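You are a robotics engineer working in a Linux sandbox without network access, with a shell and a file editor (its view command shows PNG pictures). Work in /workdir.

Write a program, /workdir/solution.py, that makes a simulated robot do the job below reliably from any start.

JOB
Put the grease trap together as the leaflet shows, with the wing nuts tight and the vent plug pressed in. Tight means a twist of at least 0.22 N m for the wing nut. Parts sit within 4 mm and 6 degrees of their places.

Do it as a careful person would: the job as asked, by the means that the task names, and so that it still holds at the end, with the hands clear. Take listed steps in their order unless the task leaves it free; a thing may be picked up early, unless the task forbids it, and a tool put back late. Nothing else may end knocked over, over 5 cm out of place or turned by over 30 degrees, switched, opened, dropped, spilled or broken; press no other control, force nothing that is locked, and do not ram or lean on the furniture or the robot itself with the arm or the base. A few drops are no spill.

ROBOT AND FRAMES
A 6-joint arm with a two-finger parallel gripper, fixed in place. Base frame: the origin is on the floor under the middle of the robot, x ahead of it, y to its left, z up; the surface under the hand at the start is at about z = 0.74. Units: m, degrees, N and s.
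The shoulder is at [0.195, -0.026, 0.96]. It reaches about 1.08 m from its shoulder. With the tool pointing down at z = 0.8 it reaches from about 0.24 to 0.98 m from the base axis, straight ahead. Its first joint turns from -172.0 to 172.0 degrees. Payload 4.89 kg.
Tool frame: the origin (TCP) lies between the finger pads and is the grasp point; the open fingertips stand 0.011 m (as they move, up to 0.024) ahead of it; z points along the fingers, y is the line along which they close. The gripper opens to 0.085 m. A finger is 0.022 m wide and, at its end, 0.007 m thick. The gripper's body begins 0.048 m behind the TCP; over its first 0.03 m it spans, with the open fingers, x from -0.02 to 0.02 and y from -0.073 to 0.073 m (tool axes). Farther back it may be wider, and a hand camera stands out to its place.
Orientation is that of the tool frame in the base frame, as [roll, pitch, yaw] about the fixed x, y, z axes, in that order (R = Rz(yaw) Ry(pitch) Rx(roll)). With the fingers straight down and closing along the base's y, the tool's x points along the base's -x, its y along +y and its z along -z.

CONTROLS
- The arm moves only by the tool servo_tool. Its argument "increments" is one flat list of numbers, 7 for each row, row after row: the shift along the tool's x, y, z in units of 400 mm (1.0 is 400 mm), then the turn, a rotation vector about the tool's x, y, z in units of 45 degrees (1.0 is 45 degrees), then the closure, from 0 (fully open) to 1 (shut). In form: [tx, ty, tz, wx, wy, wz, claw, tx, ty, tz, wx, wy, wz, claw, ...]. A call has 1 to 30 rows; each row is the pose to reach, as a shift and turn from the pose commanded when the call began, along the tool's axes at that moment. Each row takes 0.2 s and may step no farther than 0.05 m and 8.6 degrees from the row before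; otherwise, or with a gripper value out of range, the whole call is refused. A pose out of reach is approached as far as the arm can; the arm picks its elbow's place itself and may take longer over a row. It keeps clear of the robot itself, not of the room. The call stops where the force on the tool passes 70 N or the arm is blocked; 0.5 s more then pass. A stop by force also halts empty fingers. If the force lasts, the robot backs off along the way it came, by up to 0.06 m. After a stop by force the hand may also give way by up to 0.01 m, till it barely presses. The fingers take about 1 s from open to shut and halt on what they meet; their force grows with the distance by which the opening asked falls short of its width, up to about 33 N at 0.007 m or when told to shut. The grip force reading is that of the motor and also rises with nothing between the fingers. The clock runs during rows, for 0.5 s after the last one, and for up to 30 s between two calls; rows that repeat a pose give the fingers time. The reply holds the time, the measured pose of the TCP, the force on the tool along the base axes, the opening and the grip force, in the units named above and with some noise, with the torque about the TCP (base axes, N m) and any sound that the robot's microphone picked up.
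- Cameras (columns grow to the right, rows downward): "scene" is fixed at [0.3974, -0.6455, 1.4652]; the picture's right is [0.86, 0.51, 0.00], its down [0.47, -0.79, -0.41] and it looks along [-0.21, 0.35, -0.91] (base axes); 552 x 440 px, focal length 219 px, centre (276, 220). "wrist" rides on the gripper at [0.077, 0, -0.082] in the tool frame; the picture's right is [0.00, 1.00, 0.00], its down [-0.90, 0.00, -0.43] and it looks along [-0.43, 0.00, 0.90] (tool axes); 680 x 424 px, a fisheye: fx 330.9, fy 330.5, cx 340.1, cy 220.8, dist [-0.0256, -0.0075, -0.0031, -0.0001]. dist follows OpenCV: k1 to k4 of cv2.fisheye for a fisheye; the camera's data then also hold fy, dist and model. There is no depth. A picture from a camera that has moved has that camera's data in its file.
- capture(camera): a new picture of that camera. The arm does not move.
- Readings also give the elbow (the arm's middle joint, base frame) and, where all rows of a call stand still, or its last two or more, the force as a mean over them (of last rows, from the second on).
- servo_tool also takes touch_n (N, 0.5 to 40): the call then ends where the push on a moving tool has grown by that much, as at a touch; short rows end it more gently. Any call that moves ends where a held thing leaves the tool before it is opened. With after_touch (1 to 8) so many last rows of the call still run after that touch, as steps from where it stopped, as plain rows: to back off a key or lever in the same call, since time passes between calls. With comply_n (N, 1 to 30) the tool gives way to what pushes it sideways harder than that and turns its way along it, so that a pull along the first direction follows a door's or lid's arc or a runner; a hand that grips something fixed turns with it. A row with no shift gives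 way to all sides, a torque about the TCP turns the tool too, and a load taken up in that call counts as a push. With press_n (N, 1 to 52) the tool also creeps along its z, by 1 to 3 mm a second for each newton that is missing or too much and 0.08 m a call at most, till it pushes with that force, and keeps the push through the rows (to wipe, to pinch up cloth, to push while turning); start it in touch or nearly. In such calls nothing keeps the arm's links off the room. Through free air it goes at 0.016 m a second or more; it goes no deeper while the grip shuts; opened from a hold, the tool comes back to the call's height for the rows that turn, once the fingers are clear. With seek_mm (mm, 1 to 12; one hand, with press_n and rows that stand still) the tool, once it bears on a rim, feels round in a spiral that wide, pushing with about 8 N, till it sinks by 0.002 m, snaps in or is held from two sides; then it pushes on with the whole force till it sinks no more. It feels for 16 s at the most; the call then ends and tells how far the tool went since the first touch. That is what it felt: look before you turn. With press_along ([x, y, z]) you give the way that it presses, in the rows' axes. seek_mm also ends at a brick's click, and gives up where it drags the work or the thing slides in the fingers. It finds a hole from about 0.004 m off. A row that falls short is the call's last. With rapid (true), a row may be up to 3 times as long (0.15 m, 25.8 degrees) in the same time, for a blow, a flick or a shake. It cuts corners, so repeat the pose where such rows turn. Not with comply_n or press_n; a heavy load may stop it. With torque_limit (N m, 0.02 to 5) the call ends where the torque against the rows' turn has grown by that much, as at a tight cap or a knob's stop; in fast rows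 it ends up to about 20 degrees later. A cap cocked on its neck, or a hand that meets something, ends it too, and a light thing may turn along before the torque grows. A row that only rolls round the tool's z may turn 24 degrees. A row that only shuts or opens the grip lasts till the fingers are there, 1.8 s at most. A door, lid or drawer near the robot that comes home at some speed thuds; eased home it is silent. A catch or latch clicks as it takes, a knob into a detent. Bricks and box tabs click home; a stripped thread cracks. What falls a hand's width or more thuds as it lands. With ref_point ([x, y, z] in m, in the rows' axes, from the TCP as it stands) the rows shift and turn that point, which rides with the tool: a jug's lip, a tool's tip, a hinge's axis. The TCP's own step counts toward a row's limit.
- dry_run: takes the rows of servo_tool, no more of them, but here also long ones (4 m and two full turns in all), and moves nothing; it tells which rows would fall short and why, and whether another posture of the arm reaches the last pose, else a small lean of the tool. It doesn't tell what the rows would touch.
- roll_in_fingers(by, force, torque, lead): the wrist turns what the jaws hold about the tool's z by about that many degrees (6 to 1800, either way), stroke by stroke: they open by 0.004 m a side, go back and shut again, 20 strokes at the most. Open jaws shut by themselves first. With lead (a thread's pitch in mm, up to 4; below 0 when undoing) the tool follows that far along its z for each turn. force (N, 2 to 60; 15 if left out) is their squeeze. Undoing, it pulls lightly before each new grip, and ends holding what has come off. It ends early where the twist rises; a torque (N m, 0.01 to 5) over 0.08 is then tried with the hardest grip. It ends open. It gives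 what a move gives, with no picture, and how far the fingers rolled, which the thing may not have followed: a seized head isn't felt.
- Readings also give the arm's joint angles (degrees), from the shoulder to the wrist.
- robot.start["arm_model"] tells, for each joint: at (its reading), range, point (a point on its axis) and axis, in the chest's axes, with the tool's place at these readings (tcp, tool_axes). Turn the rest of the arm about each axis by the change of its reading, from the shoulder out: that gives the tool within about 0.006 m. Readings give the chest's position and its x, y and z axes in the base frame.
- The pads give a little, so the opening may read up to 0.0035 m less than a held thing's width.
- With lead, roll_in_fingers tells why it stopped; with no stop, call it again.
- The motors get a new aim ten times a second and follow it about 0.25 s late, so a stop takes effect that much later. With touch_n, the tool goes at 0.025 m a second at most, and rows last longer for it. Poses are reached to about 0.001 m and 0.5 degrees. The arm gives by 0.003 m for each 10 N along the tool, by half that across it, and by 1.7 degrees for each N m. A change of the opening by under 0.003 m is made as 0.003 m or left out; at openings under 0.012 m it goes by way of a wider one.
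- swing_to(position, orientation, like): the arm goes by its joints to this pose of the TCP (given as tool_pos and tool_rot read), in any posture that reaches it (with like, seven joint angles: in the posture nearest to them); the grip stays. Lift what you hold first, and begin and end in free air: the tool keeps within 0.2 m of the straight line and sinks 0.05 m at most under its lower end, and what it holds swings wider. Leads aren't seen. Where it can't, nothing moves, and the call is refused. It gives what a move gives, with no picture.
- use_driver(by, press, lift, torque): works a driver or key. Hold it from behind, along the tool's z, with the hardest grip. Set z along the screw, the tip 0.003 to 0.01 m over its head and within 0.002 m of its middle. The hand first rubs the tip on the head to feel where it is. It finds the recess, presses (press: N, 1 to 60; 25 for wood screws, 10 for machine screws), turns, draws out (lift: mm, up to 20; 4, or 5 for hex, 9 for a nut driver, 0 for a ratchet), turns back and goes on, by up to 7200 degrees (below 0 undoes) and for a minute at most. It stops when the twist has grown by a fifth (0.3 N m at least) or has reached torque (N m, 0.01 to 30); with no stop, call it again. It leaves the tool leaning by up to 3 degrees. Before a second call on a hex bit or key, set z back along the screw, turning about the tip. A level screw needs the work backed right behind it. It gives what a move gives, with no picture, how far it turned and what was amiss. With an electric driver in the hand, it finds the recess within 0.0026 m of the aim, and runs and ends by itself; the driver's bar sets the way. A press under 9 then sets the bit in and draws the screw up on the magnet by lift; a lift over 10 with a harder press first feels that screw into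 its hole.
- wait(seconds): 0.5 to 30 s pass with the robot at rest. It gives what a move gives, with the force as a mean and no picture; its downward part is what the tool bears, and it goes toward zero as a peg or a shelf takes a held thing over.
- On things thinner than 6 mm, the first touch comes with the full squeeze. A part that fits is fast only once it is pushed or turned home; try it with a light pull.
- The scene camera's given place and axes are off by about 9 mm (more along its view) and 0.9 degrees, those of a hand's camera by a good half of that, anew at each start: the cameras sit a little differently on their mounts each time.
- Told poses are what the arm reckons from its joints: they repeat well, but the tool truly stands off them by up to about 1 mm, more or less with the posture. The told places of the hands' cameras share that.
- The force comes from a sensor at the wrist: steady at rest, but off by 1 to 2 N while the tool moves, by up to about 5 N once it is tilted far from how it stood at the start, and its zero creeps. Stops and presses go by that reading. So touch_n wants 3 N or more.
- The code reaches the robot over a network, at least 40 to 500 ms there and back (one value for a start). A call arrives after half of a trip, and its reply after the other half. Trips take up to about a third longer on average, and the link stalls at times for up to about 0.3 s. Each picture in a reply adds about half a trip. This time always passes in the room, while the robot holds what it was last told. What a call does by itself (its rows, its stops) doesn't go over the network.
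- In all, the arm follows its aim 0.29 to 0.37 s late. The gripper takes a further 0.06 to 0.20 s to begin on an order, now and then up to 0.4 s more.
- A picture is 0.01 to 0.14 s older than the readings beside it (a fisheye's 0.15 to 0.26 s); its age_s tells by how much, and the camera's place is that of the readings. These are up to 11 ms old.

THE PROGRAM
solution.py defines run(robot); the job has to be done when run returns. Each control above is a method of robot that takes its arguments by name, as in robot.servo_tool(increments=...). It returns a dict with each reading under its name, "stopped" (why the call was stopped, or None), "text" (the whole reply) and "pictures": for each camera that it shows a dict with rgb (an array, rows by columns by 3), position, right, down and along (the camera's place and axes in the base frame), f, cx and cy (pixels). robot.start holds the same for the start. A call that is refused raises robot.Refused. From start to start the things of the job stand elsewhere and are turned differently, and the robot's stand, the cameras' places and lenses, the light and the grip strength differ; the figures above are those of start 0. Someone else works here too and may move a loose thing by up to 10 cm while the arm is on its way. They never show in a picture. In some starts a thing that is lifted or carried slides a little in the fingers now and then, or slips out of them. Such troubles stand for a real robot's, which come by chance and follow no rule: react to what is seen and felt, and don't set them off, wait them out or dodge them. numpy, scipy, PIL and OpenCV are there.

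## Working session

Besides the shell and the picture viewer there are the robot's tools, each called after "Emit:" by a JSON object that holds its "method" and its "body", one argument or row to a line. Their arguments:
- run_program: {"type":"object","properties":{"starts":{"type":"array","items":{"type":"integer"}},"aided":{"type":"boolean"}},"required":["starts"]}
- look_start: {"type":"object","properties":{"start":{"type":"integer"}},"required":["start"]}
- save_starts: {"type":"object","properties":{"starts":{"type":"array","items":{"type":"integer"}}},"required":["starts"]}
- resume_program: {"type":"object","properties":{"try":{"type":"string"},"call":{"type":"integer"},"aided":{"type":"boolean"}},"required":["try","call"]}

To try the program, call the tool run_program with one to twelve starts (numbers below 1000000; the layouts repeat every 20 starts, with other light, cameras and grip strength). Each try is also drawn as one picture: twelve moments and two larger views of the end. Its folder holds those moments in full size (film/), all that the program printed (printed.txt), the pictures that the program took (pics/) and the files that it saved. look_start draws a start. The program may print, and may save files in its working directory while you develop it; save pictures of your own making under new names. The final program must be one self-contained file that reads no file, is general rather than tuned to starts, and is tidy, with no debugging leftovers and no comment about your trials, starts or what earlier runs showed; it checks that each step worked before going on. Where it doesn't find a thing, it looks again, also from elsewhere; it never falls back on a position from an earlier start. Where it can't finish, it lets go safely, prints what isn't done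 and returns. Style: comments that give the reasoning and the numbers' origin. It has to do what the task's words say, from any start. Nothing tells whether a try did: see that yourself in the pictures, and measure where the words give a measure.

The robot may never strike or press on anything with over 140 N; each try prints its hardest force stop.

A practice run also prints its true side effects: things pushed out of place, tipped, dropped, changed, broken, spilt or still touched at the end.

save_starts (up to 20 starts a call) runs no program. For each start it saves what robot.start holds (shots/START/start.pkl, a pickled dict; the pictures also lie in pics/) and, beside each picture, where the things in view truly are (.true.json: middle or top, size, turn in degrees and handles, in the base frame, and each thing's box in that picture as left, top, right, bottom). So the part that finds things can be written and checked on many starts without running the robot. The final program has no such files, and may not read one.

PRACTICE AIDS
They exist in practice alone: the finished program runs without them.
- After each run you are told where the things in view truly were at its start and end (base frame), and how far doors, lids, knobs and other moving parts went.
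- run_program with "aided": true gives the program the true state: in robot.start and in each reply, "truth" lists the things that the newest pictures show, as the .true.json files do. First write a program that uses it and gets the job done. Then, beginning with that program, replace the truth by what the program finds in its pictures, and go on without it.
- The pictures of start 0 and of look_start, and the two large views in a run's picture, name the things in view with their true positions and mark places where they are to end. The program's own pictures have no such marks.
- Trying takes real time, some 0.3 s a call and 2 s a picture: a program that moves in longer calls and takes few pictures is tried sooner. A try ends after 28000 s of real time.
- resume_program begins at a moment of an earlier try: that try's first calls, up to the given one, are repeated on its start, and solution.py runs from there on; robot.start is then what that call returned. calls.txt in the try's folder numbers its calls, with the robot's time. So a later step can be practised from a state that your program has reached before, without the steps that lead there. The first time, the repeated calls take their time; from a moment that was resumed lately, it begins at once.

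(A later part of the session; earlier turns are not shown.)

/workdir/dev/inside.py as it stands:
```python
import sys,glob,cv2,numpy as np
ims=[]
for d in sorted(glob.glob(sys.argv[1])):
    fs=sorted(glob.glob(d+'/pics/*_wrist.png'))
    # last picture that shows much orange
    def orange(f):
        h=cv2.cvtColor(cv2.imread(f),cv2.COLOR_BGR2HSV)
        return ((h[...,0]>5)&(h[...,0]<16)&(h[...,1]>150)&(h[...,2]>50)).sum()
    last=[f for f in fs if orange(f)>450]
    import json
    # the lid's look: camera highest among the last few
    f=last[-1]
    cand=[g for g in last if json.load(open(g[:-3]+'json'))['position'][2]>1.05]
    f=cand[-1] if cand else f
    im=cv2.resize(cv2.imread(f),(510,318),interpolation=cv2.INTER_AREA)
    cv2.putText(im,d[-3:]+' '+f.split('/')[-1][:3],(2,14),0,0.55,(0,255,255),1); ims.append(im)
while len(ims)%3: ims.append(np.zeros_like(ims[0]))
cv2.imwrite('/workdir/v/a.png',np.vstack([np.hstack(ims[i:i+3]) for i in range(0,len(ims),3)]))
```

Emit:
{"method": "run_program", "body": {
  "starts": [448,449,450,451,452,453,454,455,456,457,458,459]
}}

```text
start 448: the program ran to its end; ended at 1232 s after 413 calls; force stops 0; side effects: none; picture: runs/039_start448/film.png
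truly, at the start (base frame, m): grease trap tank middle [0.638, -0.103, 0.806], turned -38.0 degrees; blue baffle middle [0.817, -0.405, 0.791], turned -4.0 degrees; yellow baffle middle [0.698, -0.396, 0.791], turned -4.0 degrees; green baffle middle [0.758, -0.4, 0.791], turned -4.0 degrees; strainer basket middle [0.615, -0.364, 0.789], turned -94.0 degrees; skimming cup middle [0.607, -0.469, 0.776], turned -94.0 degrees; inlet pipe middle [0.793, -0.523, 0.771], turned -94.0 degrees; outlet pipe middle [0.708, -0.517, 0.786], turned -94.0 degrees; trap lid middle [0.814, 0.304, 0.771], turned -5.0 degrees; wing nut middle [0.5, 0.159, 0.751], turned -143.0 degrees; wing nut middle [0.665, 0.13, 0.754], turned -90.0 degrees; wing nut middle [0.725, 0.13, 0.754], turned -90.0 degrees; wing nut middle [0.785, 0.13, 0.754], turned -90.0 degrees; vent plug middle [0.845, 0.13, 0.758], turned -90.0 degrees; grease trap parts tray middle [0.699, -0.441, 0.752], turned -94.0 degrees
truly, at the end (base frame, m): grease trap tank middle [0.638, -0.101, 0.806], turned -39.0 degrees; trap lid middle [0.64, -0.101, 0.871], turned -39.0 degrees; wing nut middle [0.562, 0.023, 0.867], turned -139.0 degrees; wing nut middle [0.501, -0.051, 0.867], turned 23.0 degrees; wing nut middle [0.775, -0.152, 0.867], turned 12.0 degrees; wing nut middle [0.714, -0.226, 0.867], turned 13.0 degrees; vent plug middle [0.706, -0.155, 0.867], turned -129.0 degrees; grease trap leaflet middle [1.003, -0.112, 0.873], turned -88.0 degrees; grease trap parts tray middle [0.699, -0.441, 0.752], turned -94.0 degrees
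The grease trap is put together.

start 449: the program ran to its end; ended at 1207 s after 413 calls; force stops 0; side effects: none; picture: runs/039_start449/film.png
truly, at the start (base frame, m): grease trap tank middle [0.542, 0.472, 0.806], turned -111.0 degrees; blue baffle middle [0.799, 0.364, 0.791], turned 41.0 degrees; yellow baffle middle [0.709, 0.285, 0.791], turned 41.0 degrees; green baffle middle [0.754, 0.324, 0.791], turned 41.0 degrees; strainer basket middle [0.628, 0.248, 0.789], turned -49.0 degrees; skimming cup middle [0.697, 0.169, 0.776], turned -49.0 degrees; inlet pipe middle [0.867, 0.264, 0.771], turned -49.0 degrees; outlet pipe middle [0.803, 0.208, 0.786], turned -49.0 degrees; trap lid middle [0.338, 0.863, 0.771], turned 6.0 degrees; wing nut middle [0.293, 0.485, 0.751], turned 178.0 degrees; wing nut middle [0.378, 0.633, 0.754], turned -45.0 degrees; wing nut middle [0.421, 0.675, 0.754], turned -45.0 degrees; wing nut middle [0.463, 0.718, 0.754], turned -45.0 degrees; vent plug middle [0.505, 0.76, 0.758], turned -45.0 degrees
truly, at the end (base frame, m): grease trap tank middle [0.542, 0.472, 0.806], turned -111.0 degrees; trap lid middle [0.543, 0.471, 0.871], turned -111.0 degrees; wing nut middle [0.447, 0.36, 0.867], turned -93.0 degrees; wing nut middle [0.547, 0.618, 0.867], turned -83.0 degrees; wing nut middle [0.537, 0.326, 0.867], turned 62.0 degrees; wing nut middle [0.637, 0.583, 0.867], turned 93.0 degrees; vent plug middle [0.512, 0.392, 0.867], turned -21.0 degrees; grease trap parts tray middle [0.742, 0.254, 0.752], turned -49.0 degrees; grease trap leaflet middle [0.82, 0.644, 0.873], turned -55.0 degrees
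The grease trap is put together.

start 450: the program ran to its end; ended at 1261 s after 437 calls; force stops 0; side effects: none; picture: runs/039_start450/film.png
truly, at the start (base frame, m): grease trap tank middle [0.557, 0.006, 0.806], turned 9.0 degrees; blue baffle middle [0.668, -0.231, 0.791], turned 8.0 degrees; yellow baffle middle [0.549, -0.247, 0.791], turned 8.0 degrees; green baffle middle [0.608, -0.239, 0.791], turned 8.0 degrees; strainer basket middle [0.461, -0.234, 0.789], turned -82.0 degrees; skimming cup middle [0.475, -0.338, 0.776], turned -82.0 degrees; inlet pipe middle [0.669, -0.352, 0.771], turned -82.0 degrees; outlet pipe middle [0.585, -0.364, 0.786], turned -82.0 degrees; trap lid middle [0.565, 0.389, 0.771], turned -9.0 degrees; wing nut middle [0.484, 0.188, 0.754], turned -160.0 degrees; wing nut middle [0.555, 0.235, 0.754], turned -89.0 degrees; wing nut middle [0.615, 0.236, 0.754], turned -89.0 degrees; wing nut middle [0.675, 0.237, 0.754], turned -89.0 degrees; vent plug middle [0.735, 0.239, 0.758], turned -89.0 degrees; grease trap parts tray middle [0.56, -0.291, 0.752], turned -82.0 degrees
truly, at the end (base frame, m): grease trap tank middle [0.557, 0.006, 0.806], turned 8.0 degrees; trap lid middle [0.558, 0.006, 0.871], turned 8.0 degrees; wing nut middle [0.413, 0.034, 0.867], turned -146.0 degrees; wing nut middle [0.427, -0.061, 0.867], turned -143.0 degrees; wing nut middle [0.686, 0.074, 0.867], turned -149.0 degrees; wing nut middle [0.7, -0.021, 0.867], turned -151.0 degrees; vent plug middle [0.642, 0.018, 0.867], turned -94.0 degrees; grease trap leaflet middle [0.897, -0.055, 0.873], turned -94.0 degrees; grease trap parts tray middle [0.611, 0.322, 0.748], turned -88.0 degrees; grease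 trap parts tray middle [0.56, -0.291, 0.752], turned -82.0 degrees
Trouble: the wing nut sits badly between the fingers.
The grease trap is put together.

start 451: the program ran to its end; ended at 1135 s after 404 calls; force stops 0; side effects: none; picture: runs/039_start451/film.png
truly, at the start (base frame, m): grease trap tank middle [0.436, 0.476, 0.806], turned 58.0 degrees; blue baffle middle [0.716, 0.341, 0.791], turned 53.0 degrees; yellow baffle middle [0.643, 0.245, 0.791], turned 53.0 degrees; green baffle middle [0.679, 0.293, 0.791], turned 53.0 degrees; strainer basket middle [0.572, 0.193, 0.789], turned -37.0 degrees; skimming cup middle [0.655, 0.129, 0.776], turned -37.0 degrees; inlet pipe middle [0.802, 0.256, 0.771], turned -37.0 degrees; outlet pipe middle [0.751, 0.188, 0.786], turned -37.0 degrees; trap lid middle [0.134, 0.753, 0.771], turned 46.0 degrees; wing nut middle [0.189, 0.385, 0.751], turned 73.0 degrees; wing nut middle [0.272, 0.598, 0.754], turned -45.0 degrees; wing nut middle [0.315, 0.64, 0.754], turned -45.0 degrees; wing nut middle [0.357, 0.682, 0.754], turned -45.0 degrees; vent plug middle [0.399, 0.725, 0.758], turned -45.0 degrees; grease trap parts tray middle [0.258, 0.696, 0.748], turned -45.0 degrees
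truly, at the end (base frame, m): grease trap tank middle [0.435, 0.476, 0.806], turned 57.0 degrees; trap lid middle [0.436, 0.477, 0.871], turned 57.0 degrees; wing nut middle [0.32, 0.386, 0.867], turned 78.0 degrees; wing nut middle [0.401, 0.334, 0.867], turned -94.0 degrees; wing nut middle [0.47, 0.618, 0.867], turned -70.0 degrees; wing nut middle [0.55, 0.566, 0.867], turned 78.0 degrees; vent plug middle [0.482, 0.549, 0.867], turned -47.0 degrees; grease trap leaflet middle [0.705, 0.651, 0.873], turned -44.0 degrees; grease trap parts tray middle [0.258, 0.697, 0.748], turned -45.0 degrees
The grease trap is put together.

start 452: the program ran to its end; ended at 1085 s after 404 calls; force stops 0; side effects: none; picture: runs/039_start452/film.png
truly, at the start (base frame, m): grease trap tank middle [0.692, -0.055, 0.806], turned -170.0 degrees; blue baffle middle [0.81, -0.315, 0.791], turned 1.0 degrees; yellow baffle middle [0.69, -0.318, 0.791], turned 1.0 degrees; green baffle middle [0.75, -0.316, 0.791], turned 1.0 degrees; strainer basket middle [0.605, -0.295, 0.789], turned -89.0 degrees; skimming cup middle [0.607, -0.4, 0.776], turned -89.0 degrees; inlet pipe middle [0.798, -0.435, 0.771], turned -89.0 degrees; outlet pipe middle [0.713, -0.437, 0.786], turned -89.0 degrees; trap lid middle [0.783, 0.367, 0.771], turned 163.0 degrees; wing nut middle [0.611, 0.088, 0.751], turned 87.0 degrees; wing nut middle [0.68, 0.188, 0.754], turned -91.0 degrees; wing nut middle [0.74, 0.187, 0.754], turned -91.0 degrees; wing nut middle [0.8, 0.185, 0.754], turned -91.0 degrees; vent plug middle [0.86, 0.184, 0.758], turned -91.0 degrees; grease trap parts tray middle [0.742, 0.267, 0.748], turned -91.0 degrees
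truly, at the end (base frame, m): grease trap tank middle [0.691, -0.055, 0.806], turned -170.0 degrees; trap lid middle [0.692, -0.055, 0.871], turned -170.0 degrees; wing nut middle [0.836, -0.078, 0.867], turned -146.0 degrees; wing nut middle [0.547, -0.032, 0.867], turned -149.0 degrees; wing nut middle [0.564, -0.126, 0.867], turned -147.0 degrees; wing nut middle [0.819, 0.017, 0.867], turned -142.0 degrees; vent plug middle [0.608, -0.07, 0.867], turned -82.0 degrees; grease trap parts tray middle [0.696, -0.363, 0.752], turned -89.0 degrees
The grease trap is put together.

start 453: the program ran to its end; ended at 1139 s after 408 calls; force stops 0; side effects: none; picture: runs/039_start453/film.png
truly, at the start (base frame, m): grease trap tank middle [0.623, -0.427, 0.806], turned -48.0 degrees; blue baffle middle [0.496, -0.659, 0.791], turned -26.0 degrees; yellow baffle middle [0.388, -0.607, 0.791], turned -26.0 degrees; green baffle middle [0.442, -0.633, 0.791], turned -26.0 degrees; strainer basket middle [0.322, -0.548, 0.789], turned -116.0 degrees; skimming cup middle [0.277, -0.643, 0.776], turned -116.0 degrees; inlet pipe middle [0.431, -0.761, 0.771], turned -116.0 degrees; outlet pipe middle [0.355, -0.724, 0.786], turned -116.0 degrees; trap lid middle [0.897, -0.116, 0.771], turned -23.0 degrees; wing nut middle [0.6, -0.217, 0.751], turned 61.0 degrees; wing nut middle [0.765, -0.22, 0.754], turned -130.0 degrees; wing nut middle [0.811, -0.259, 0.754], turned -130.0 degrees; wing nut middle [0.856, -0.298, 0.754], turned -130.0 degrees; vent plug middle [0.902, -0.336, 0.758], turned -130.0 degrees
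truly, at the end (base frame, m): grease trap tank middle [0.623, -0.427, 0.806], turned -48.0 degrees; trap lid middle [0.625, -0.427, 0.871], turned -48.0 degrees; wing nut middle [0.566, -0.292, 0.867], turned -173.0 degrees; wing nut middle [0.752, -0.497, 0.867], turned -174.0 degrees; wing nut middle [0.495, -0.357, 0.867], turned -171.0 degrees; wing nut middle [0.68, -0.561, 0.867], turned -172.0 degrees; vent plug middle [0.682, -0.49, 0.867], turned -148.0 degrees; grease trap leaflet middle [0.875, -0.607, 0.873], turned -136.0 degrees; grease trap parts tray middle [0.373, -0.65, 0.752], turned -116.0 degrees; grease trap parts tray middle [0.862, -0.198, 0.748], turned -130.0 degrees
The grease trap is put together.

start 454: the program ran to its end; ended at 1190 s after 420 calls; force stops 0; side effects: none; picture: runs/039_start454/film.png
truly, at the start (base frame, m): grease trap tank middle [0.557, -0.512, 0.806], turned -68.0 degrees; blue baffle middle [0.447, -0.776, 0.791], turned -41.0 degrees; yellow baffle middle [0.356, -0.698, 0.791], turned -41.0 degrees; green baffle middle [0.401, -0.737, 0.791], turned -41.0 degrees; strainer basket middle [0.308, -0.624, 0.789], turned -131.0 degrees; skimming cup middle [0.239, -0.703, 0.776], turned -131.0 degrees; inlet pipe middle [0.357, -0.857, 0.771], turned -131.0 degrees; outlet pipe middle [0.293, -0.802, 0.786], turned -131.0 degrees; trap lid middle [0.915, -0.23, 0.771], turned -134.0 degrees; wing nut middle [0.484, -0.219, 0.751], turned 45.0 degrees; wing nut middle [0.704, -0.308, 0.754], turned -135.0 degrees; wing nut middle [0.746, -0.35, 0.754], turned -135.0 degrees; wing nut middle [0.788, -0.392, 0.754], turned -135.0 degrees; vent plug middle [0.831, -0.435,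 0.758], turned -135.0 degrees
truly, at the end (base frame, m): grease trap tank middle [0.558, -0.512, 0.806], turned -69.0 degrees; trap lid middle [0.56, -0.513, 0.871], turned -69.0 degrees; wing nut middle [0.552, -0.366, 0.867], turned -14.0 degrees; wing nut middle [0.563, -0.658, 0.867], turned 163.0 degrees; wing nut middle [0.463, -0.401, 0.867], turned 165.0 degrees; wing nut middle [0.653, -0.623, 0.867], turned 157.0 degrees; vent plug middle [0.591, -0.592, 0.867], turned -158.0 degrees; grease trap leaflet middle [0.833, -0.659, 0.873], turned -135.0 degrees; grease trap parts tray middle [0.33, -0.735, 0.752], turned -131.0 degrees
Trouble: the green baffle slipped out.
Trouble: the vent plug didn't go into its place.
The grease trap is put together.

start 455: the program ran to its end; ended at 1352 s after 460 calls; force stops 0; side effects: none; picture: runs/039_start455/film.png
truly, at the start (base frame, m): grease trap tank middle [0.543, 0.063, 0.806], turned 5.0 degrees; blue baffle middle [0.689, -0.25, 0.791], turned 2.0 degrees; yellow baffle middle [0.57, -0.254, 0.791], turned 2.0 degrees; green baffle middle [0.629, -0.252, 0.791], turned 2.0 degrees; strainer basket middle [0.484, -0.232, 0.789], turned -88.0 degrees; skimming cup middle [0.487, -0.337, 0.776], turned -88.0 degrees; inlet pipe middle [0.679, -0.371, 0.771], turned -88.0 degrees; outlet pipe middle [0.594, -0.374, 0.786], turned -88.0 degrees; trap lid middle [0.673, 0.472, 0.771], turned -170.0 degrees; wing nut middle [0.503, 0.18, 0.751], turned -14.0 degrees; wing nut middle [0.554, 0.29, 0.754], turned -85.0 degrees; wing nut middle [0.614, 0.295, 0.754], turned -85.0 degrees; wing nut middle [0.674, 0.3, 0.754], turned -85.0 degrees; vent plug middle [0.734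, 0.305, 0.758], turned -85.0 degrees; grease trap parts tray middle [0.607, 0.375, 0.748], turned -85.0 degrees; grease trap leaflet middle [0.894, -0.048, 0.873], turned -97.0 degrees
truly, at the end (base frame, m): grease trap tank middle [0.543, 0.062, 0.806], turned 5.0 degrees; trap lid middle [0.543, 0.062, 0.871], turned 5.0 degrees; wing nut middle [0.401, 0.099, 0.867], turned 46.0 degrees; wing nut middle [0.676, 0.121, 0.867], turned -123.0 degrees; wing nut middle [0.409, 0.003, 0.867], turned -157.0 degrees; wing nut middle [0.684, 0.025, 0.867], turned -152.0 degrees; vent plug middle [0.628, 0.069, 0.867], turned -96.0 degrees; grease trap leaflet middle [0.894, -0.048, 0.873], turned -97.0 degrees; grease trap parts tray middle [0.608, 0.375, 0.748], turned -85.0 degrees
Trouble: the arm was stopped: stopped in row 3: the held thing left the tool; the commanded pose is now the measured one.
The grease trap is put together.

start 456: the program ran to its end; ended at 1120 s after 407 calls; force stops 0; side effects: none; picture: runs/039_start456/film.png
truly, at the start (base frame, m): grease trap tank middle [0.473, -0.542, 0.806], turned -138.0 degrees; blue baffle middle [0.391, -0.849, 0.791], turned -46.0 degrees; yellow baffle middle [0.308, -0.763, 0.791], turned -46.0 degrees; green baffle middle [0.349, -0.806, 0.791], turned -46.0 degrees; strainer basket middle [0.267, -0.684, 0.789], turned -136.0 degrees; skimming cup middle [0.191, -0.757, 0.776], turned -136.0 degrees; inlet pipe middle [0.294, -0.922, 0.771], turned -136.0 degrees; outlet pipe middle [0.235, -0.861, 0.786], turned -136.0 degrees; trap lid middle [0.859, -0.346, 0.771], turned -68.0 degrees; wing nut middle [0.436, -0.311, 0.751], turned 78.0 degrees; wing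 nut middle [0.633, -0.378, 0.754], turned -135.0 degrees; wing nut middle [0.718, -0.463, 0.754], turned -135.0 degrees; vent plug middle [0.76, -0.506, 0.758], turned -135.0 degrees
truly, at the end (base frame, m): grease trap tank middle [0.472, -0.541, 0.806], turned -138.0 degrees; trap lid middle [0.47, -0.541, 0.871], turned -138.0 degrees; wing nut middle [0.402, -0.669, 0.867], turned 152.0 degrees; wing nut middle [0.606, -0.484, 0.867], turned 3.0 degrees; wing nut middle [0.542, -0.413, 0.867], turned 10.0 degrees; wing nut middle [0.337, -0.598, 0.867], turned 155.0 degrees; vent plug middle [0.407, -0.598, 0.867], turned 133.0 degrees; grease trap parts tray middle [0.279, -0.798, 0.752], turned -136.0 degrees; grease trap leaflet middle [0.751, -0.739, 0.873], turned -137.0 degrees
The grease trap is put together.

start 457: the program ran to its end; ended at 1094 s after 399 calls; force stops 0; side effects: none; picture: runs/039_start457/film.png
truly, at the start (base frame, m): grease trap tank middle [0.464, 0.538, 0.806], turned 65.0 degrees; blue baffle middle [0.79, 0.428, 0.791], turned 40.0 degrees; yellow baffle middle [0.697, 0.352, 0.791], turned 40.0 degrees; green baffle middle [0.743, 0.39, 0.791], turned 40.0 degrees; strainer basket middle [0.616, 0.316, 0.789], turned -50.0 degrees; skimming cup middle [0.683, 0.236, 0.776], turned -50.0 degrees; inlet pipe middle [0.855, 0.326, 0.771], turned -50.0 degrees; outlet pipe middle [0.789, 0.272, 0.786], turned -50.0 degrees; trap lid middle [0.202, 0.853, 0.771], turned 68.0 degrees; wing nut middle [0.191, 0.601, 0.751], turned 65.0 degrees; wing nut middle [0.308, 0.704, 0.754], turned -45.0 degrees; wing nut middle [0.35, 0.746, 0.754], turned -45.0 degrees; wing nut middle [0.392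, 0.788, 0.754], turned -45.0 degrees; vent plug middle [0.435, 0.831, 0.758], turned -45.0 degrees; grease trap parts tray middle [0.73, 0.32, 0.752], turned -50.0 degrees
truly, at the end (base frame, m): grease trap tank middle [0.464, 0.538, 0.806], turned 65.0 degrees; trap lid middle [0.465, 0.539, 0.871], turned 65.0 degrees; wing nut middle [0.566, 0.642, 0.867], turned 85.0 degrees; wing nut middle [0.479, 0.683, 0.867], turned -92.0 degrees; wing nut middle [0.448, 0.393, 0.867], turned -90.0 degrees; wing nut middle [0.361, 0.434, 0.867], turned 89.0 degrees; vent plug middle [0.501, 0.616, 0.867], turned -39.0 degrees; grease trap leaflet middle [0.675, 0.845, 0.873], turned -45.0 degrees; grease trap parts tray middle [0.294, 0.803, 0.748], turned -45.0 degrees
The grease trap is put together.

start 458: the program ran to its end; ended at 1174 s after 414 calls; force stops 0; side effects: none; picture: runs/039_start458/film.png
truly, at the start (base frame, m): grease trap tank middle [0.642, -0.249, 0.806], turned -177.0 degrees; blue baffle middle [0.752, -0.477, 0.791], turned -3.0 degrees; yellow baffle middle [0.632, -0.472, 0.791], turned -3.0 degrees; green baffle middle [0.692, -0.474, 0.791], turned -3.0 degrees; strainer basket middle [0.548, -0.443, 0.789], turned -93.0 degrees; skimming cup middle [0.544, -0.548, 0.776], turned -93.0 degrees; inlet pipe middle [0.731, -0.596, 0.771], turned -93.0 degrees; outlet pipe middle [0.647, -0.592, 0.786], turned -93.0 degrees; trap lid middle [0.71, 0.182, 0.771], turned -26.0 degrees; wing nut middle [0.463, -0.048, 0.751], turned 164.0 degrees; wing nut middle [0.615, -0.02, 0.754], turned -90.0 degrees; wing nut middle [0.675, -0.02, 0.754], turned -90.0 degrees; wing nut middle [0.735, -0.02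, 0.754], turned -90.0 degrees; vent plug middle [0.795, -0.019, 0.758], turned -90.0 degrees
truly, at the end (base frame, m): grease trap tank middle [0.642, -0.249, 0.806], turned -177.0 degrees; trap lid middle [0.643, -0.248, 0.871], turned -177.0 degrees; wing nut middle [0.782, -0.29, 0.867], turned -154.0 degrees; wing nut middle [0.502, -0.208, 0.867], turned -8.0 degrees; wing nut middle [0.778, -0.194, 0.867], turned 24.0 degrees; wing nut middle [0.507, -0.304, 0.867], turned -4.0 degrees; vent plug middle [0.558, -0.253, 0.867], turned -72.0 degrees; grease trap parts tray middle [0.635, -0.517, 0.752], turned -93.0 degrees; grease trap parts tray middle [0.675, 0.06, 0.748], turned -90.0 degrees; grease trap leaflet middle [0.954, -0.315, 0.873], turned -93.0 degrees
The grease trap is put together.

start 459: the program ran to its end; ended at 1314 s after 454 calls; force stops 0; side effects: none; picture: runs/039_start459/film.png
truly, at the start (base frame, m): grease trap tank middle [0.723, 0.061, 0.806], turned 174.0 degrees; blue baffle middle [0.811, -0.249, 0.791], turned -4.0 degrees; yellow baffle middle [0.691, -0.241, 0.791], turned -4.0 degrees; green baffle middle [0.751, -0.245, 0.791], turned -4.0 degrees; strainer basket middle [0.608, -0.211, 0.789], turned -94.0 degrees; skimming cup middle [0.601, -0.315, 0.776], turned -94.0 degrees; inlet pipe middle [0.788, -0.368, 0.771], turned -94.0 degrees; outlet pipe middle [0.703, -0.362, 0.786], turned -94.0 degrees; trap lid middle [0.691, 0.412, 0.771], turned 161.0 degrees; wing nut middle [0.496, 0.093, 0.751], turned 8.0 degrees; wing nut middle [0.625, 0.239, 0.754], turned -92.0 degrees; wing nut middle [0.685, 0.237, 0.754], turned -92.0 degrees; wing nut middle [0.745,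 0.235, 0.754], turned -92.0 degrees; vent plug middle [0.805, 0.233, 0.758], turned -92.0 degrees
truly, at the end (base frame, m): grease trap tank middle [0.723, 0.061, 0.806], turned 174.0 degrees; trap lid middle [0.722, 0.06, 0.871], turned 174.0 degrees; wing nut middle [0.856, -0.001, 0.867], turned 47.0 degrees; wing nut middle [0.59, 0.122, 0.867], turned 47.0 degrees; wing nut middle [0.865, 0.095, 0.867], turned 56.0 degrees; wing nut middle [0.581, 0.027, 0.867], turned 47.0 degrees; vent plug middle [0.637, 0.069, 0.867], turned -98.0 degrees; grease trap parts tray middle [0.687, 0.317, 0.748], turned -92.0 degrees; grease trap leaflet middle [0.995, -0.015, 0.873], turned -90.0 degrees; grease trap parts tray middle [0.693, -0.286, 0.752], turned -94.0 degrees
Trouble: the arm was stopped: stopped in row 3: the held thing left the tool; the commanded pose is now the measured one.
The grease trap is put together.
```

```bash
cd /workdir/dev; python3 inside.py '../runs/039_start*'; md5sum ../solution.py old/final_039.py; for d in ../runs/039_start*; do echo $d; cat $d/printed.txt; done
```

```text
65aeba393c4b208934505c879321572a  ../solution.py
65aeba393c4b208934505c879321572a  old/final_039.py
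../runs/039_start448
The grease trap is put together.
../runs/039_start449
The grease trap is put together.
../runs/039_start450
Trouble: the wing nut sits badly between the fingers.
The grease trap is put together.
../runs/039_start451
The grease trap is put together.
../runs/039_start452
The grease trap is put together.
../runs/039_start453
The grease trap is put together.
../runs/039_start454
Trouble: the green baffle slipped out.
Trouble: the vent plug didn't go into its place.
The grease trap is put together.
../runs/039_start455
Trouble: the arm was stopped: stopped in row 3: the held thing left the tool; the commanded pose is now the measured one.
The grease trap is put together.
../runs/039_start456
The grease trap is put together.
../runs/039_start457
The grease trap is put together.
../runs/039_start458
The grease trap is put together.
../runs/039_start459
Trouble: the arm was stopped: stopped in row 3: the held thing left the tool; the commanded pose is now the measured one.
The grease trap is put together.
```

View /workdir/v/a.png

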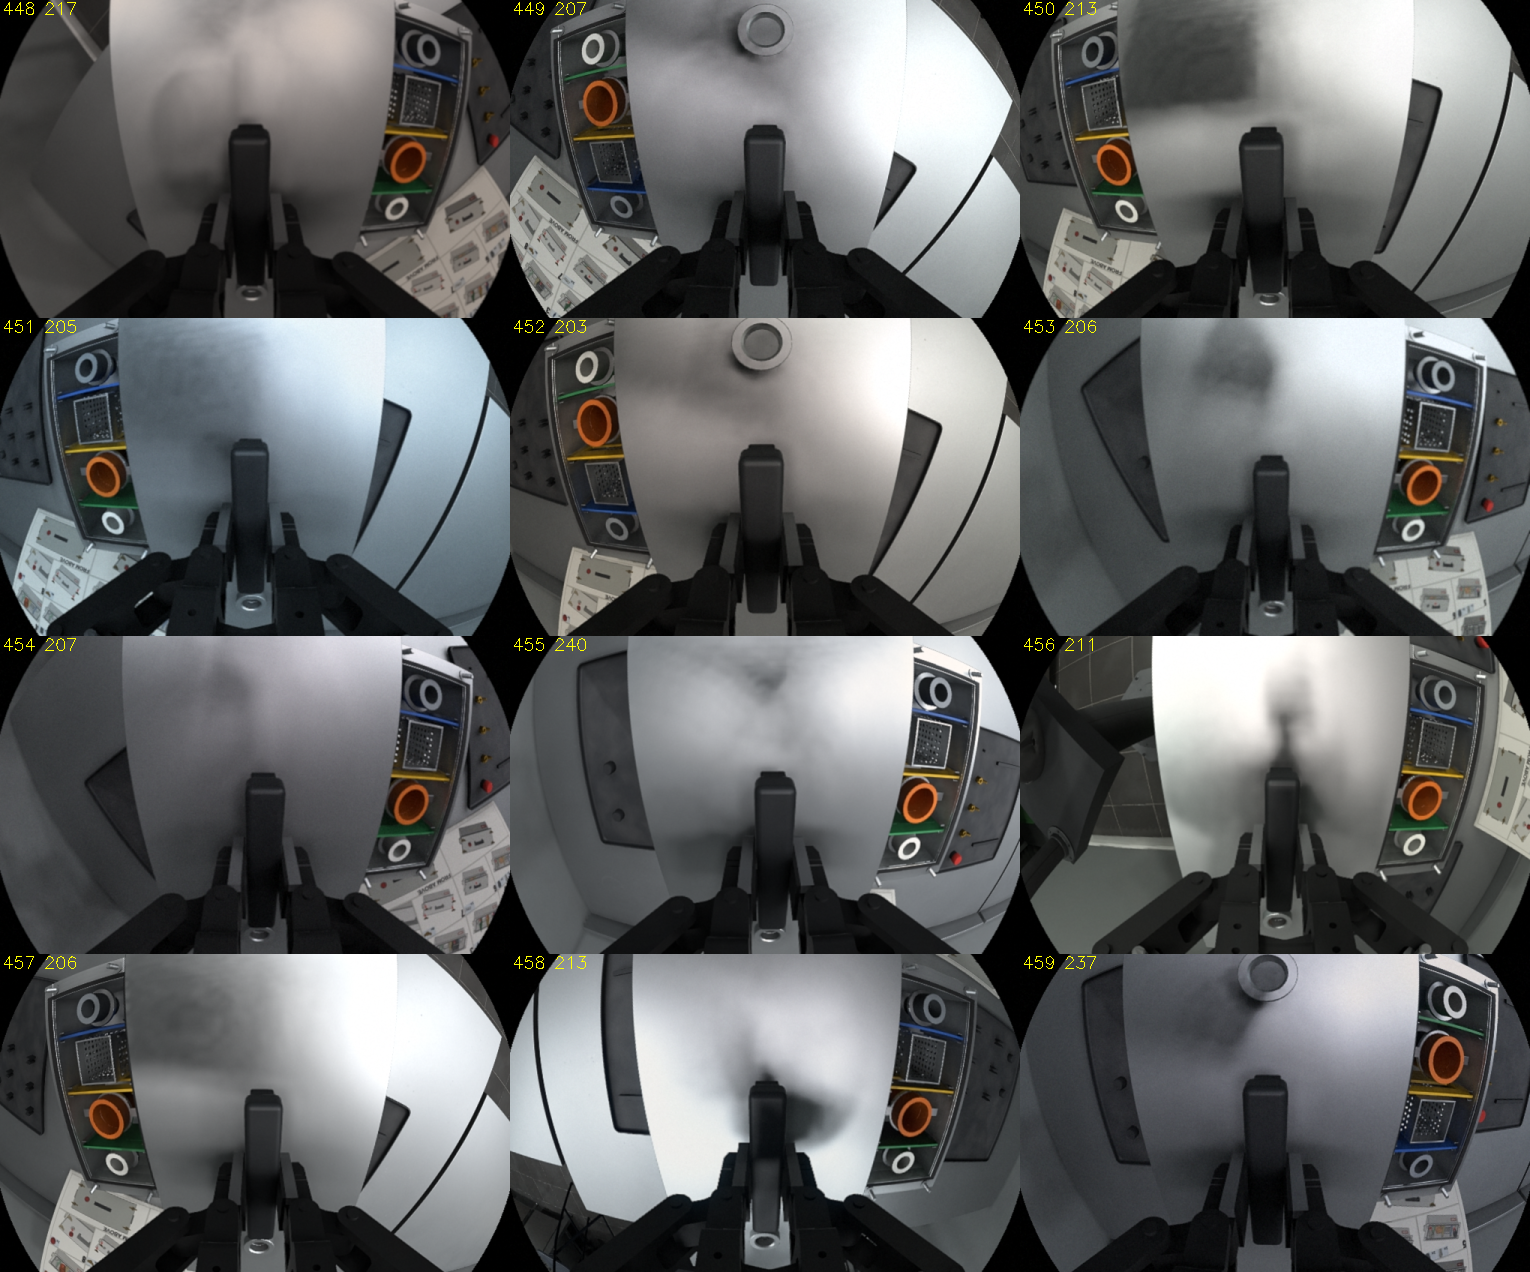

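```bash
cd /workdir/runs; ls 039_start454 | head; tail -32 039_start454/calls.txt | cut -c1-260; echo; for s in 450 454 455 459; do echo == $s; grep -n -i "thud\|left the tool\|crack" 039_start$s/calls.txt | cut -c1-260; done
```

```text
calls.txt
film
film.png
pics
printed.txt
solution.py
389 1106.3 s servo_tool
390 1106.5 s capture
391 1113.5 s servo_tool
392 1113.6 s capture
393 1115.1 s servo_tool
394 1117.6 s servo_tool
395 1119.7 s servo_tool
396 1119.9 s capture
397 1122.2 s servo_tool
398 1126.5 s servo_tool
399 1126.7 s capture
400 1128.8 s servo_tool
401 1130.8 s servo_tool
402 1132.1 s servo_tool
403 1133.4 s servo_tool
404 1135.7 s servo_tool
405 1153.1 s servo_tool
406 1156.2 s servo_tool
407 1158.3 s servo_tool
408 1158.5 s capture
409 1161.0 s servo_tool
410 1162.9 s servo_tool
411 1164.2 s servo_tool
412 1165.6 s servo_tool
413 1167.8 s servo_tool
414 1175.3 s servo_tool
415 1177.2 s servo_tool
416 1180.2 s servo_tool
417 1183.0 s servo_tool
418 1185.3 s servo_tool
419 1186.3 s servo_tool
420 1189.6 s servo_tool

== 450
== 454
== 455
== 459
```

View /workdir/runs/039_start454/film.png

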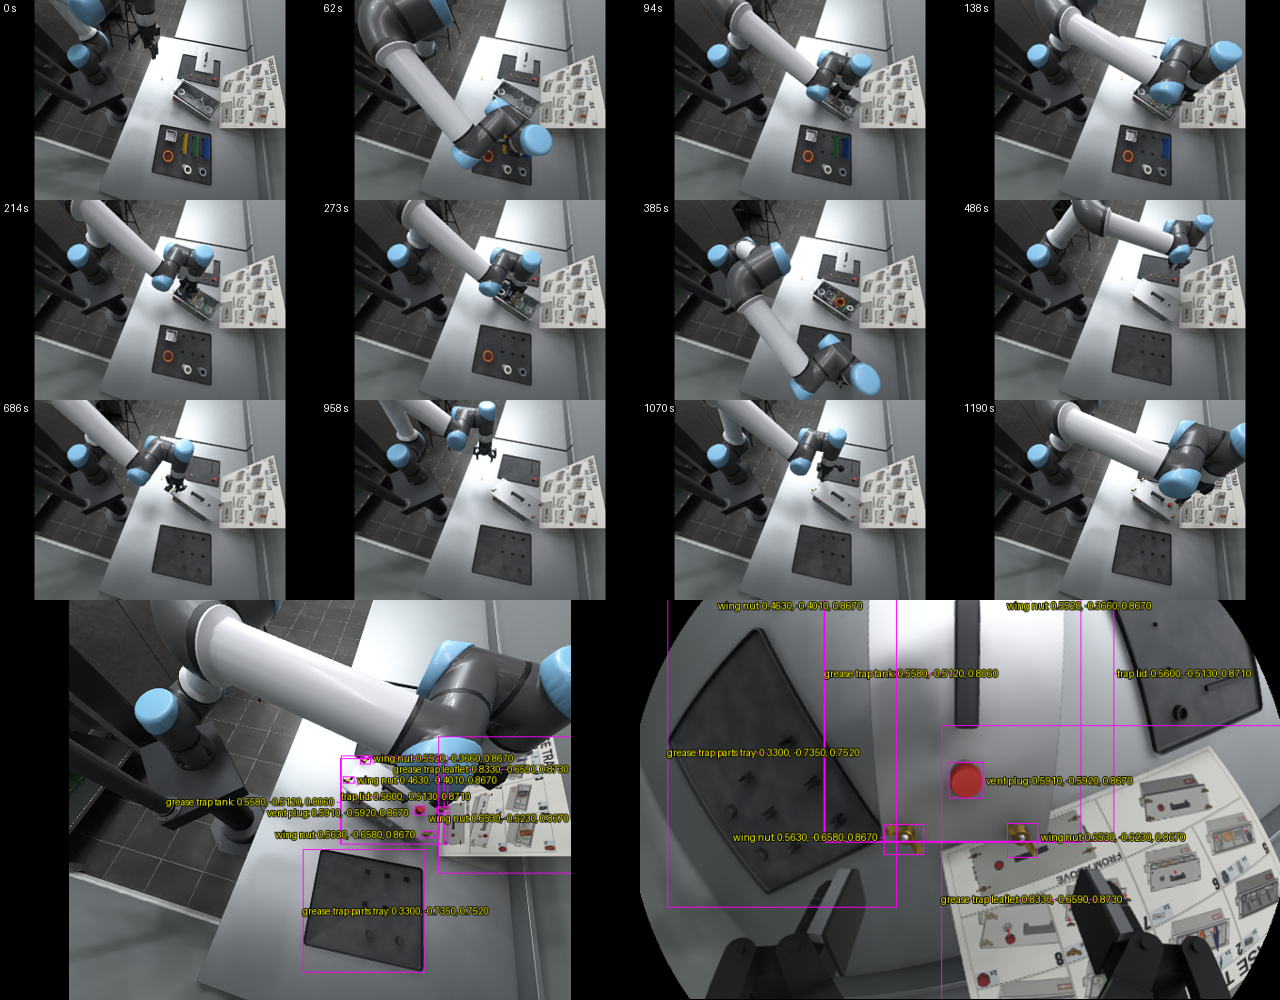

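```bash
cd /workdir; grep -n "slipped out\|didn't go into its place\|sits badly" -B14 -A4 solution.py | cut -c1-140
```

```text
1458-            self.barred.append(hand)
1459-            if arm.pose.p[2] > hand.p[2] + short:
1460-                raise Trouble(f"the fingers met something on the way down to the {part.name}")
1461-        arm.grip(0)
1462-        if arm.opening < 1.5 * MM:      # half of the thinnest thing that is gripped
1463-            arm.grip(opening)
1464-            raise Trouble(f"the fingers missed the {part.name}")
1465-
1466-    def holding(self, part):
1467-        """The pads give, so the opening reads up to 3.5 mm short of the width."""
1468-        return max(0.5 * part.width, part.width - 4 * MM) < self.arm.opening < part.width + 2 * MM
1469-
1470-    def check_hold(self):
1471-        if not self.holding(self.part):
1472:            raise Trouble(f"the {self.part.name} slipped out")
1473-
1474-    def take(self, part, pose, grasp):
1475-        arm = self.arm
1476-        self.shut_on(part, pose * grasp, part.opening, 3 * MM)
1477-        if not self.holding(part):
1478-            self.barred.append(pose * grasp)
1479-            arm.grip(part.opening)
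1480:            raise Trouble(f"the {part.name} sits badly between the fingers")
1481-        self.part, self.turned = part, 0.0
1482-        if not self.bench.over_tank(pose.p):
1483-            self.origin = pose
1484-        self.bench.forget(part, pose)
--
1639-        for nudge in [] if on_rim else [0, 2, -2, 4, -4] if part in BAFFLES else [0]:
1640-            self.check_hold()
1641-            arm.move(arm.aim.at_height(entry.p[2]))
1642-            arm.settle(entry.shifted(nudge * MM * target.R[:, 0]), self.held([0, 0, -part.height]))
1643-            arm.lower(goal.p[2] - part.slack - 2 * MM)
1644-            on_rim = arm.pose.p[2] > entry.p[2] - 12 * MM
1645-            if not on_rim:
1646-                break
1647-        self.check_hold()
1648-        if arm.pose.p[2] > goal.p[2] + part.slack and not (on_rim and part in BAFFLES):
1649-            arm.press(part.push, seek_mm=5)
1650-        # The plug's push is more than the pads hold, so they end anywhere along it; feel() has the last word.
1651-        deepest = 20 * MM if part is PLUG else part.slack
1652-        if not self.holding(part) or not -deepest < arm.pose.p[2] - goal.p[2] < part.slack:
1653:            raise Trouble(f"the {part.name} didn't go into its place")
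1654-        arm.grip(part.opening)
1655-        self.part = None
1656-
1657-    def feel(self, part, seat):
```

```bash
cd /workdir/dev; cat sheet.py; for s in 454 455 459 450; do echo $s $(ls ../runs/039_start$s/pics | grep png | tr '\n' ' ' | sed 's/_wrist.png//g'); done; sed -n '/^    def feel/,/^    def check_lid/p' ../solution.py; sed -n '/^    def fit(/,/^def run/p' ../solution.py | head -120
```

```text
import sys,glob,cv2,numpy as np
d=sys.argv[1]; fs=sorted(glob.glob(d+'/pics/*_wrist.png'))
a,b=(int(sys.argv[2]),int(sys.argv[3])) if len(sys.argv)>2 else (0,999)
fs=fs[a:b]
W=int(sys.argv[4]) if len(sys.argv)>4 else 8
w=1600//W; h=w*424//680
ims=[]
for f in fs:
    im=cv2.resize(cv2.imread(f),(w,h),interpolation=cv2.INTER_AREA)
    cv2.putText(im,f.split('/')[-1][:3],(2,12),0,0.45,(0,255,255),1); ims.append(im)
while len(ims)%W: ims.append(np.zeros_like(ims[0]))
cv2.imwrite('/workdir/v/a.png',np.vstack([np.hstack(ims[i:i+W]) for i in range(0,len(ims),W)]))
454 000_scene.png 000 003 005 008 010 013 015 018 021 024 029 034 050 053 058 063 081 084 088 093 107 109 114 117 130 132 137 140 153 155 159 163 175 177 182 185 197 199 204 207 219 221 223 227 231 234 279 281 285 289 292 337 339 343 347 350 389 392 395 399 402 440 442 446 450 459
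455 000_scene.png 000 003 005 008 010 013 015 018 021 024 029 033 050 053 058 065 068 070 073 075 093 097 111 113 118 121 137 140 144 147 160 162 167 170 182 184 189 192 205 208 212 215 228 232 236 240 252 254 257 259 263 266 309 311 313 317 320 367 369 371 375 378 419 421 438 440 442 446 449 491 493 497 501
459 000_scene.png 000 003 005 008 010 013 015 018 021 024 029 037 040 042 045 047 066 070 084 087 091 095 111 113 118 121 137 140 144 147 160 162 166 170 182 184 188 192 204 206 211 214 227 229 234 237 251 253 255 259 263 267 309 311 314 318 322 362 364 368 372 376 417 419 422 424 426 428 430 432 434 438 442 483 485 487 491 494
450 000_scene.png 000 003 005 008 010 013 015 018 021 024 029 033 049 052 057 061 078 081 085 089 105 108 112 116 129 131 133 136 138 142 146 158 161 165 168 181 183 187 191 203 205 209 213 225 227 229 232 237 240 282 284 287 292 295 336 338 342 346 385 387 389 397 399 416 418 420 424 428 469 471 475 478
    def feel(self, part, seat):
        """Sets the fingertips on the part's top and pushes it home; returns how far it stands proud."""
        arm, opening = self.arm, max(0.0, part.width - 9 * MM)
        top = (self.bench.tank * seat).raised(part.top + finger_reach(opening)) * Pose(R=FINGERS_DOWN)
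        above = top.at_height(max(top.p[2] + 15 * MM, arm.aim.p[2]))
        arm.travel(above, above.p[2], opening)
        arm.lower(top.p[2] - 6 * MM, 2 * MM)
        # The plug may lack less than can be felt to its snap, so it always gets its push. A part that
        # stands more than 25 mm proud hasn't entered its seat, and no push would help.
        if (-3 if part is PLUG else 1.5) * MM < arm.pose.p[2] - top.p[2] < 25 * MM:
            arm.press(part.push)
        proud = arm.pose.p[2] - top.p[2]
        arm.send(arm.path([above]))      # not run(): the robot may take the end of the push for a lost hold
        return proud

    def check_seat(self, part, seat):
        proud = self.feel(part, seat)
        if not -3.5 * MM < proud < 2.5 * MM:      # a firm push reads 1 mm too deep
            raise Astray(f"the {part.name} isn't seated", (self.bench.tank * seat).raised(proud) if proud > 0 else None)

    def check_lid(self, seat):
```

```bash
cd /workdir/dev; python3 - <<'E'
import cv2,numpy as np
rows=[('454',[81,84,88,93,107]),('454',[440,442,446,450,459]),('455',[58,65,68,70,93]),('459',[29,37,40,42,66]),('450',[385,387,389,397,399])]
out=[]
for s,ks in rows:
    r=[]
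    for k in ks:
        im=cv2.resize(cv2.imread(f'../runs/039_start{s}/pics/{k:03d}_wrist.png'),(380,237),interpolation=cv2.INTER_AREA)
        cv2.putText(im,f'{s} {k}',(2,14),0,0.5,(0,255,255),1); r.append(im)
    out.append(np.hstack(r))
cv2.imwrite('/workdir/v/a.png',np.vstack(out))
E
sed -n '/^    def start_nut/,$p' ../solution.py
```

```text
    def start_nut(self, seat):
        """Gives the nut that rests on its stud the first turn, under a light push so that the thread catches."""
        arm, hand = self.arm, self.bench.tank * seat * NUT.grasp()      # a new grip, upright and on the stud's axis
        arm.settle(hand.at_height(max(hand.p[2], arm.aim.p[2])))
        arm.lower(hand.p[2])
        arm.grip(0)
        if not self.holding(NUT):
            raise Astray("the wing nut isn't on its stud", None)
        arm.press(4, 5)
        self.turned = WRIST_RANGE - 3 - wrist_angle(arm.aim)
        arm.send(rolled(arm.aim, self.turned), press_n=4, torque_limit=0.15)
        arm.grip(WINGS)

    def screw_down(self, seat):
        """Runs the nut down to the lid, half a turn a stroke. The rows of a stroke only roll, since
        torque_limit watches the axis of their first turn, however slight that is."""
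        arm = self.arm
        hand = self.bench.tank * seat * NUT.grasp()
        whole = 360 * THREAD / PITCH
        arm.move(Pose(hand.p, hand_rotation(hand_yaw(arm.aim.R))).at_height(arm.aim.p[2]))
        while self.turned < 1.5 * whole:
            # The hand yields to the stud's sideways push, by 2/3 of the arm's give of 0.15 mm a newton.
            top = arm.aim.shifted(0.1 * MM * arm.force).at_height(hand.p[2] - THREAD * min(1, self.turned / whole))
            back = [arm.aim, top] + rolled(top, -180 * (wrist_angle(top) > 180 - WRIST_RANGE))
            sweep = WRIST_RANGE - 3 - wrist_angle(back[-1])
            forth = rolled(back[-1], sweep, PITCH * sweep / 360)
            claws = [1 - WINGS / FULL_OPENING] * (len(back) + 1) + [1] * (len(forth) + 3)
            bound = arm.send(back + back[-1:] * 2 + forth + forth[-1:] * 2, claws, torque_limit=0.12)
            self.turned += wrist_angle(arm.pose) - wrist_angle(back[-1])
            if bound:
                arm.grip(WINGS)
                if self.turned > 0.7 * whole:      # sooner than that, it can't be the lid
                    return
                break
            if not self.holding(NUT):
                raise Astray("the wing nut came off its stud", None)
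        arm.grip(WINGS)
        raise Trouble("the wing nut doesn't run down its thread")

    def tighten(self):
        """Turns in small steps till the twist, read at rest, is enough. It rises by up to 0.025 N m a degree."""
        arm = self.arm
        if wrist_angle(arm.aim) > 20:
            arm.run(rolled(arm.aim, -180))
        idle = arm.twist
        arm.grip(0)
        while (twist := abs(arm.twist - idle)) < TIGHT:
            if wrist_angle(arm.aim) > WRIST_RANGE - 10:
                raise Trouble("the wing nut doesn't get tight")
            rows = rolled(arm.aim, np.clip((TIGHT - twist) / 0.025, 2, 8), rate=6)
            arm.run(rows + rows[-1:] * 2)
        arm.grip(WINGS)

    def recover(self, seat):
        """After a trouble: straight up, with open fingers unless they hold their part. Says whether
        the part was lost right over its seat; else it is looked for where it fell."""
        arm, part = self.arm, self.part
        landed = False
        if part and not self.holding(part):
            pose = arm.pose * self.held
            landed = apart(pose, self.bench.tank * seat) < 10 * MM
            self.bench.places[part].insert(0, upright([*pose.p[:2], part.level], pose.yaw))
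            self.part = None
            arm.grip(part.opening)
        elif not part and arm.claw == 1 and arm.opening > 1.5 * MM:
            arm.grip(min(FULL_OPENING, arm.opening + 15 * MM))
        arm.send(arm.path([arm.aim.at_height(max(arm.aim.p[2], LEANING))], 0.01))
        return landed

    def install(self, part, seat):
        """One step of the leaflet. After a trouble it is taken up again from where the part then is."""
        placed, stuck, last = False, None, None
        if part in BAFFLES:      # each has its own clips
            self.origin = None
        for attempt in range(TRIES):
            try:
                if not placed:
                    if attempt and part in BAFFLES:
                        if not self.part:
                            self.retrieve(part)
                        _, grasp, turned_seat = self.plan(part, self.origin, seat)
                        self.regrip(grasp)
                    elif not self.part:
                        pose, grasp, turned_seat = self.hover(part, stuck, seat) if stuck else self.approach(part, seat)
                        stuck = None
                        self.take(part, pose, grasp)
                    self.put(turned_seat)
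                    placed = True
                if part is NUT:
                    if not self.turned:
                        self.start_nut(turned_seat)
                    self.screw_down(turned_seat)
                    self.tighten()
                else:
                    self.check_seat(part, turned_seat)
                if part is LID:
                    self.check_lid(seat)
                self.bench.fitted.append((part, seat))
                self.bench.forget(part, self.bench.tank * seat)
                return
            except Trouble as trouble:
                last = trouble
                print(f"Trouble: {trouble}.")
                if isinstance(trouble, Missing) and (attempt or part not in BAFFLES):
                    break
                if isinstance(trouble, Astray):
                    placed, stuck = False, trouble.pose
                placed |= self.recover(seat)
        raise last

    def finish(self):
        """Puts back what is still in the hand and leaves the hand open, well over the bench."""
        arm = self.arm
        if self.part:
            self.carry(self.origin)
            arm.lower((self.origin * self.held.inverse()).p[2] - 6 * MM)
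            arm.grip(self.part.opening)
        arm.travel(arm.aim.at_height(max(arm.aim.p[2], 1.02)), 1.02, FULL_OPENING)


def run(robot):
    job = Job(robot)
    try:
        job.bench.survey()
        for part, seat in STEPS:
            job.install(part, seat)
        print("The grease trap is put together.")
    except (Trouble, robot.Refused) as trouble:
        left = ", ".join(part.name for part, _ in STEPS[len(job.bench.fitted):])
        print(f"Stopped, as {trouble}. Not done: {left}.")
    try:
        job.finish()
    except (Trouble, robot.Refused) as trouble:
        print(f"The hand isn't clear, as {trouble}.")
```

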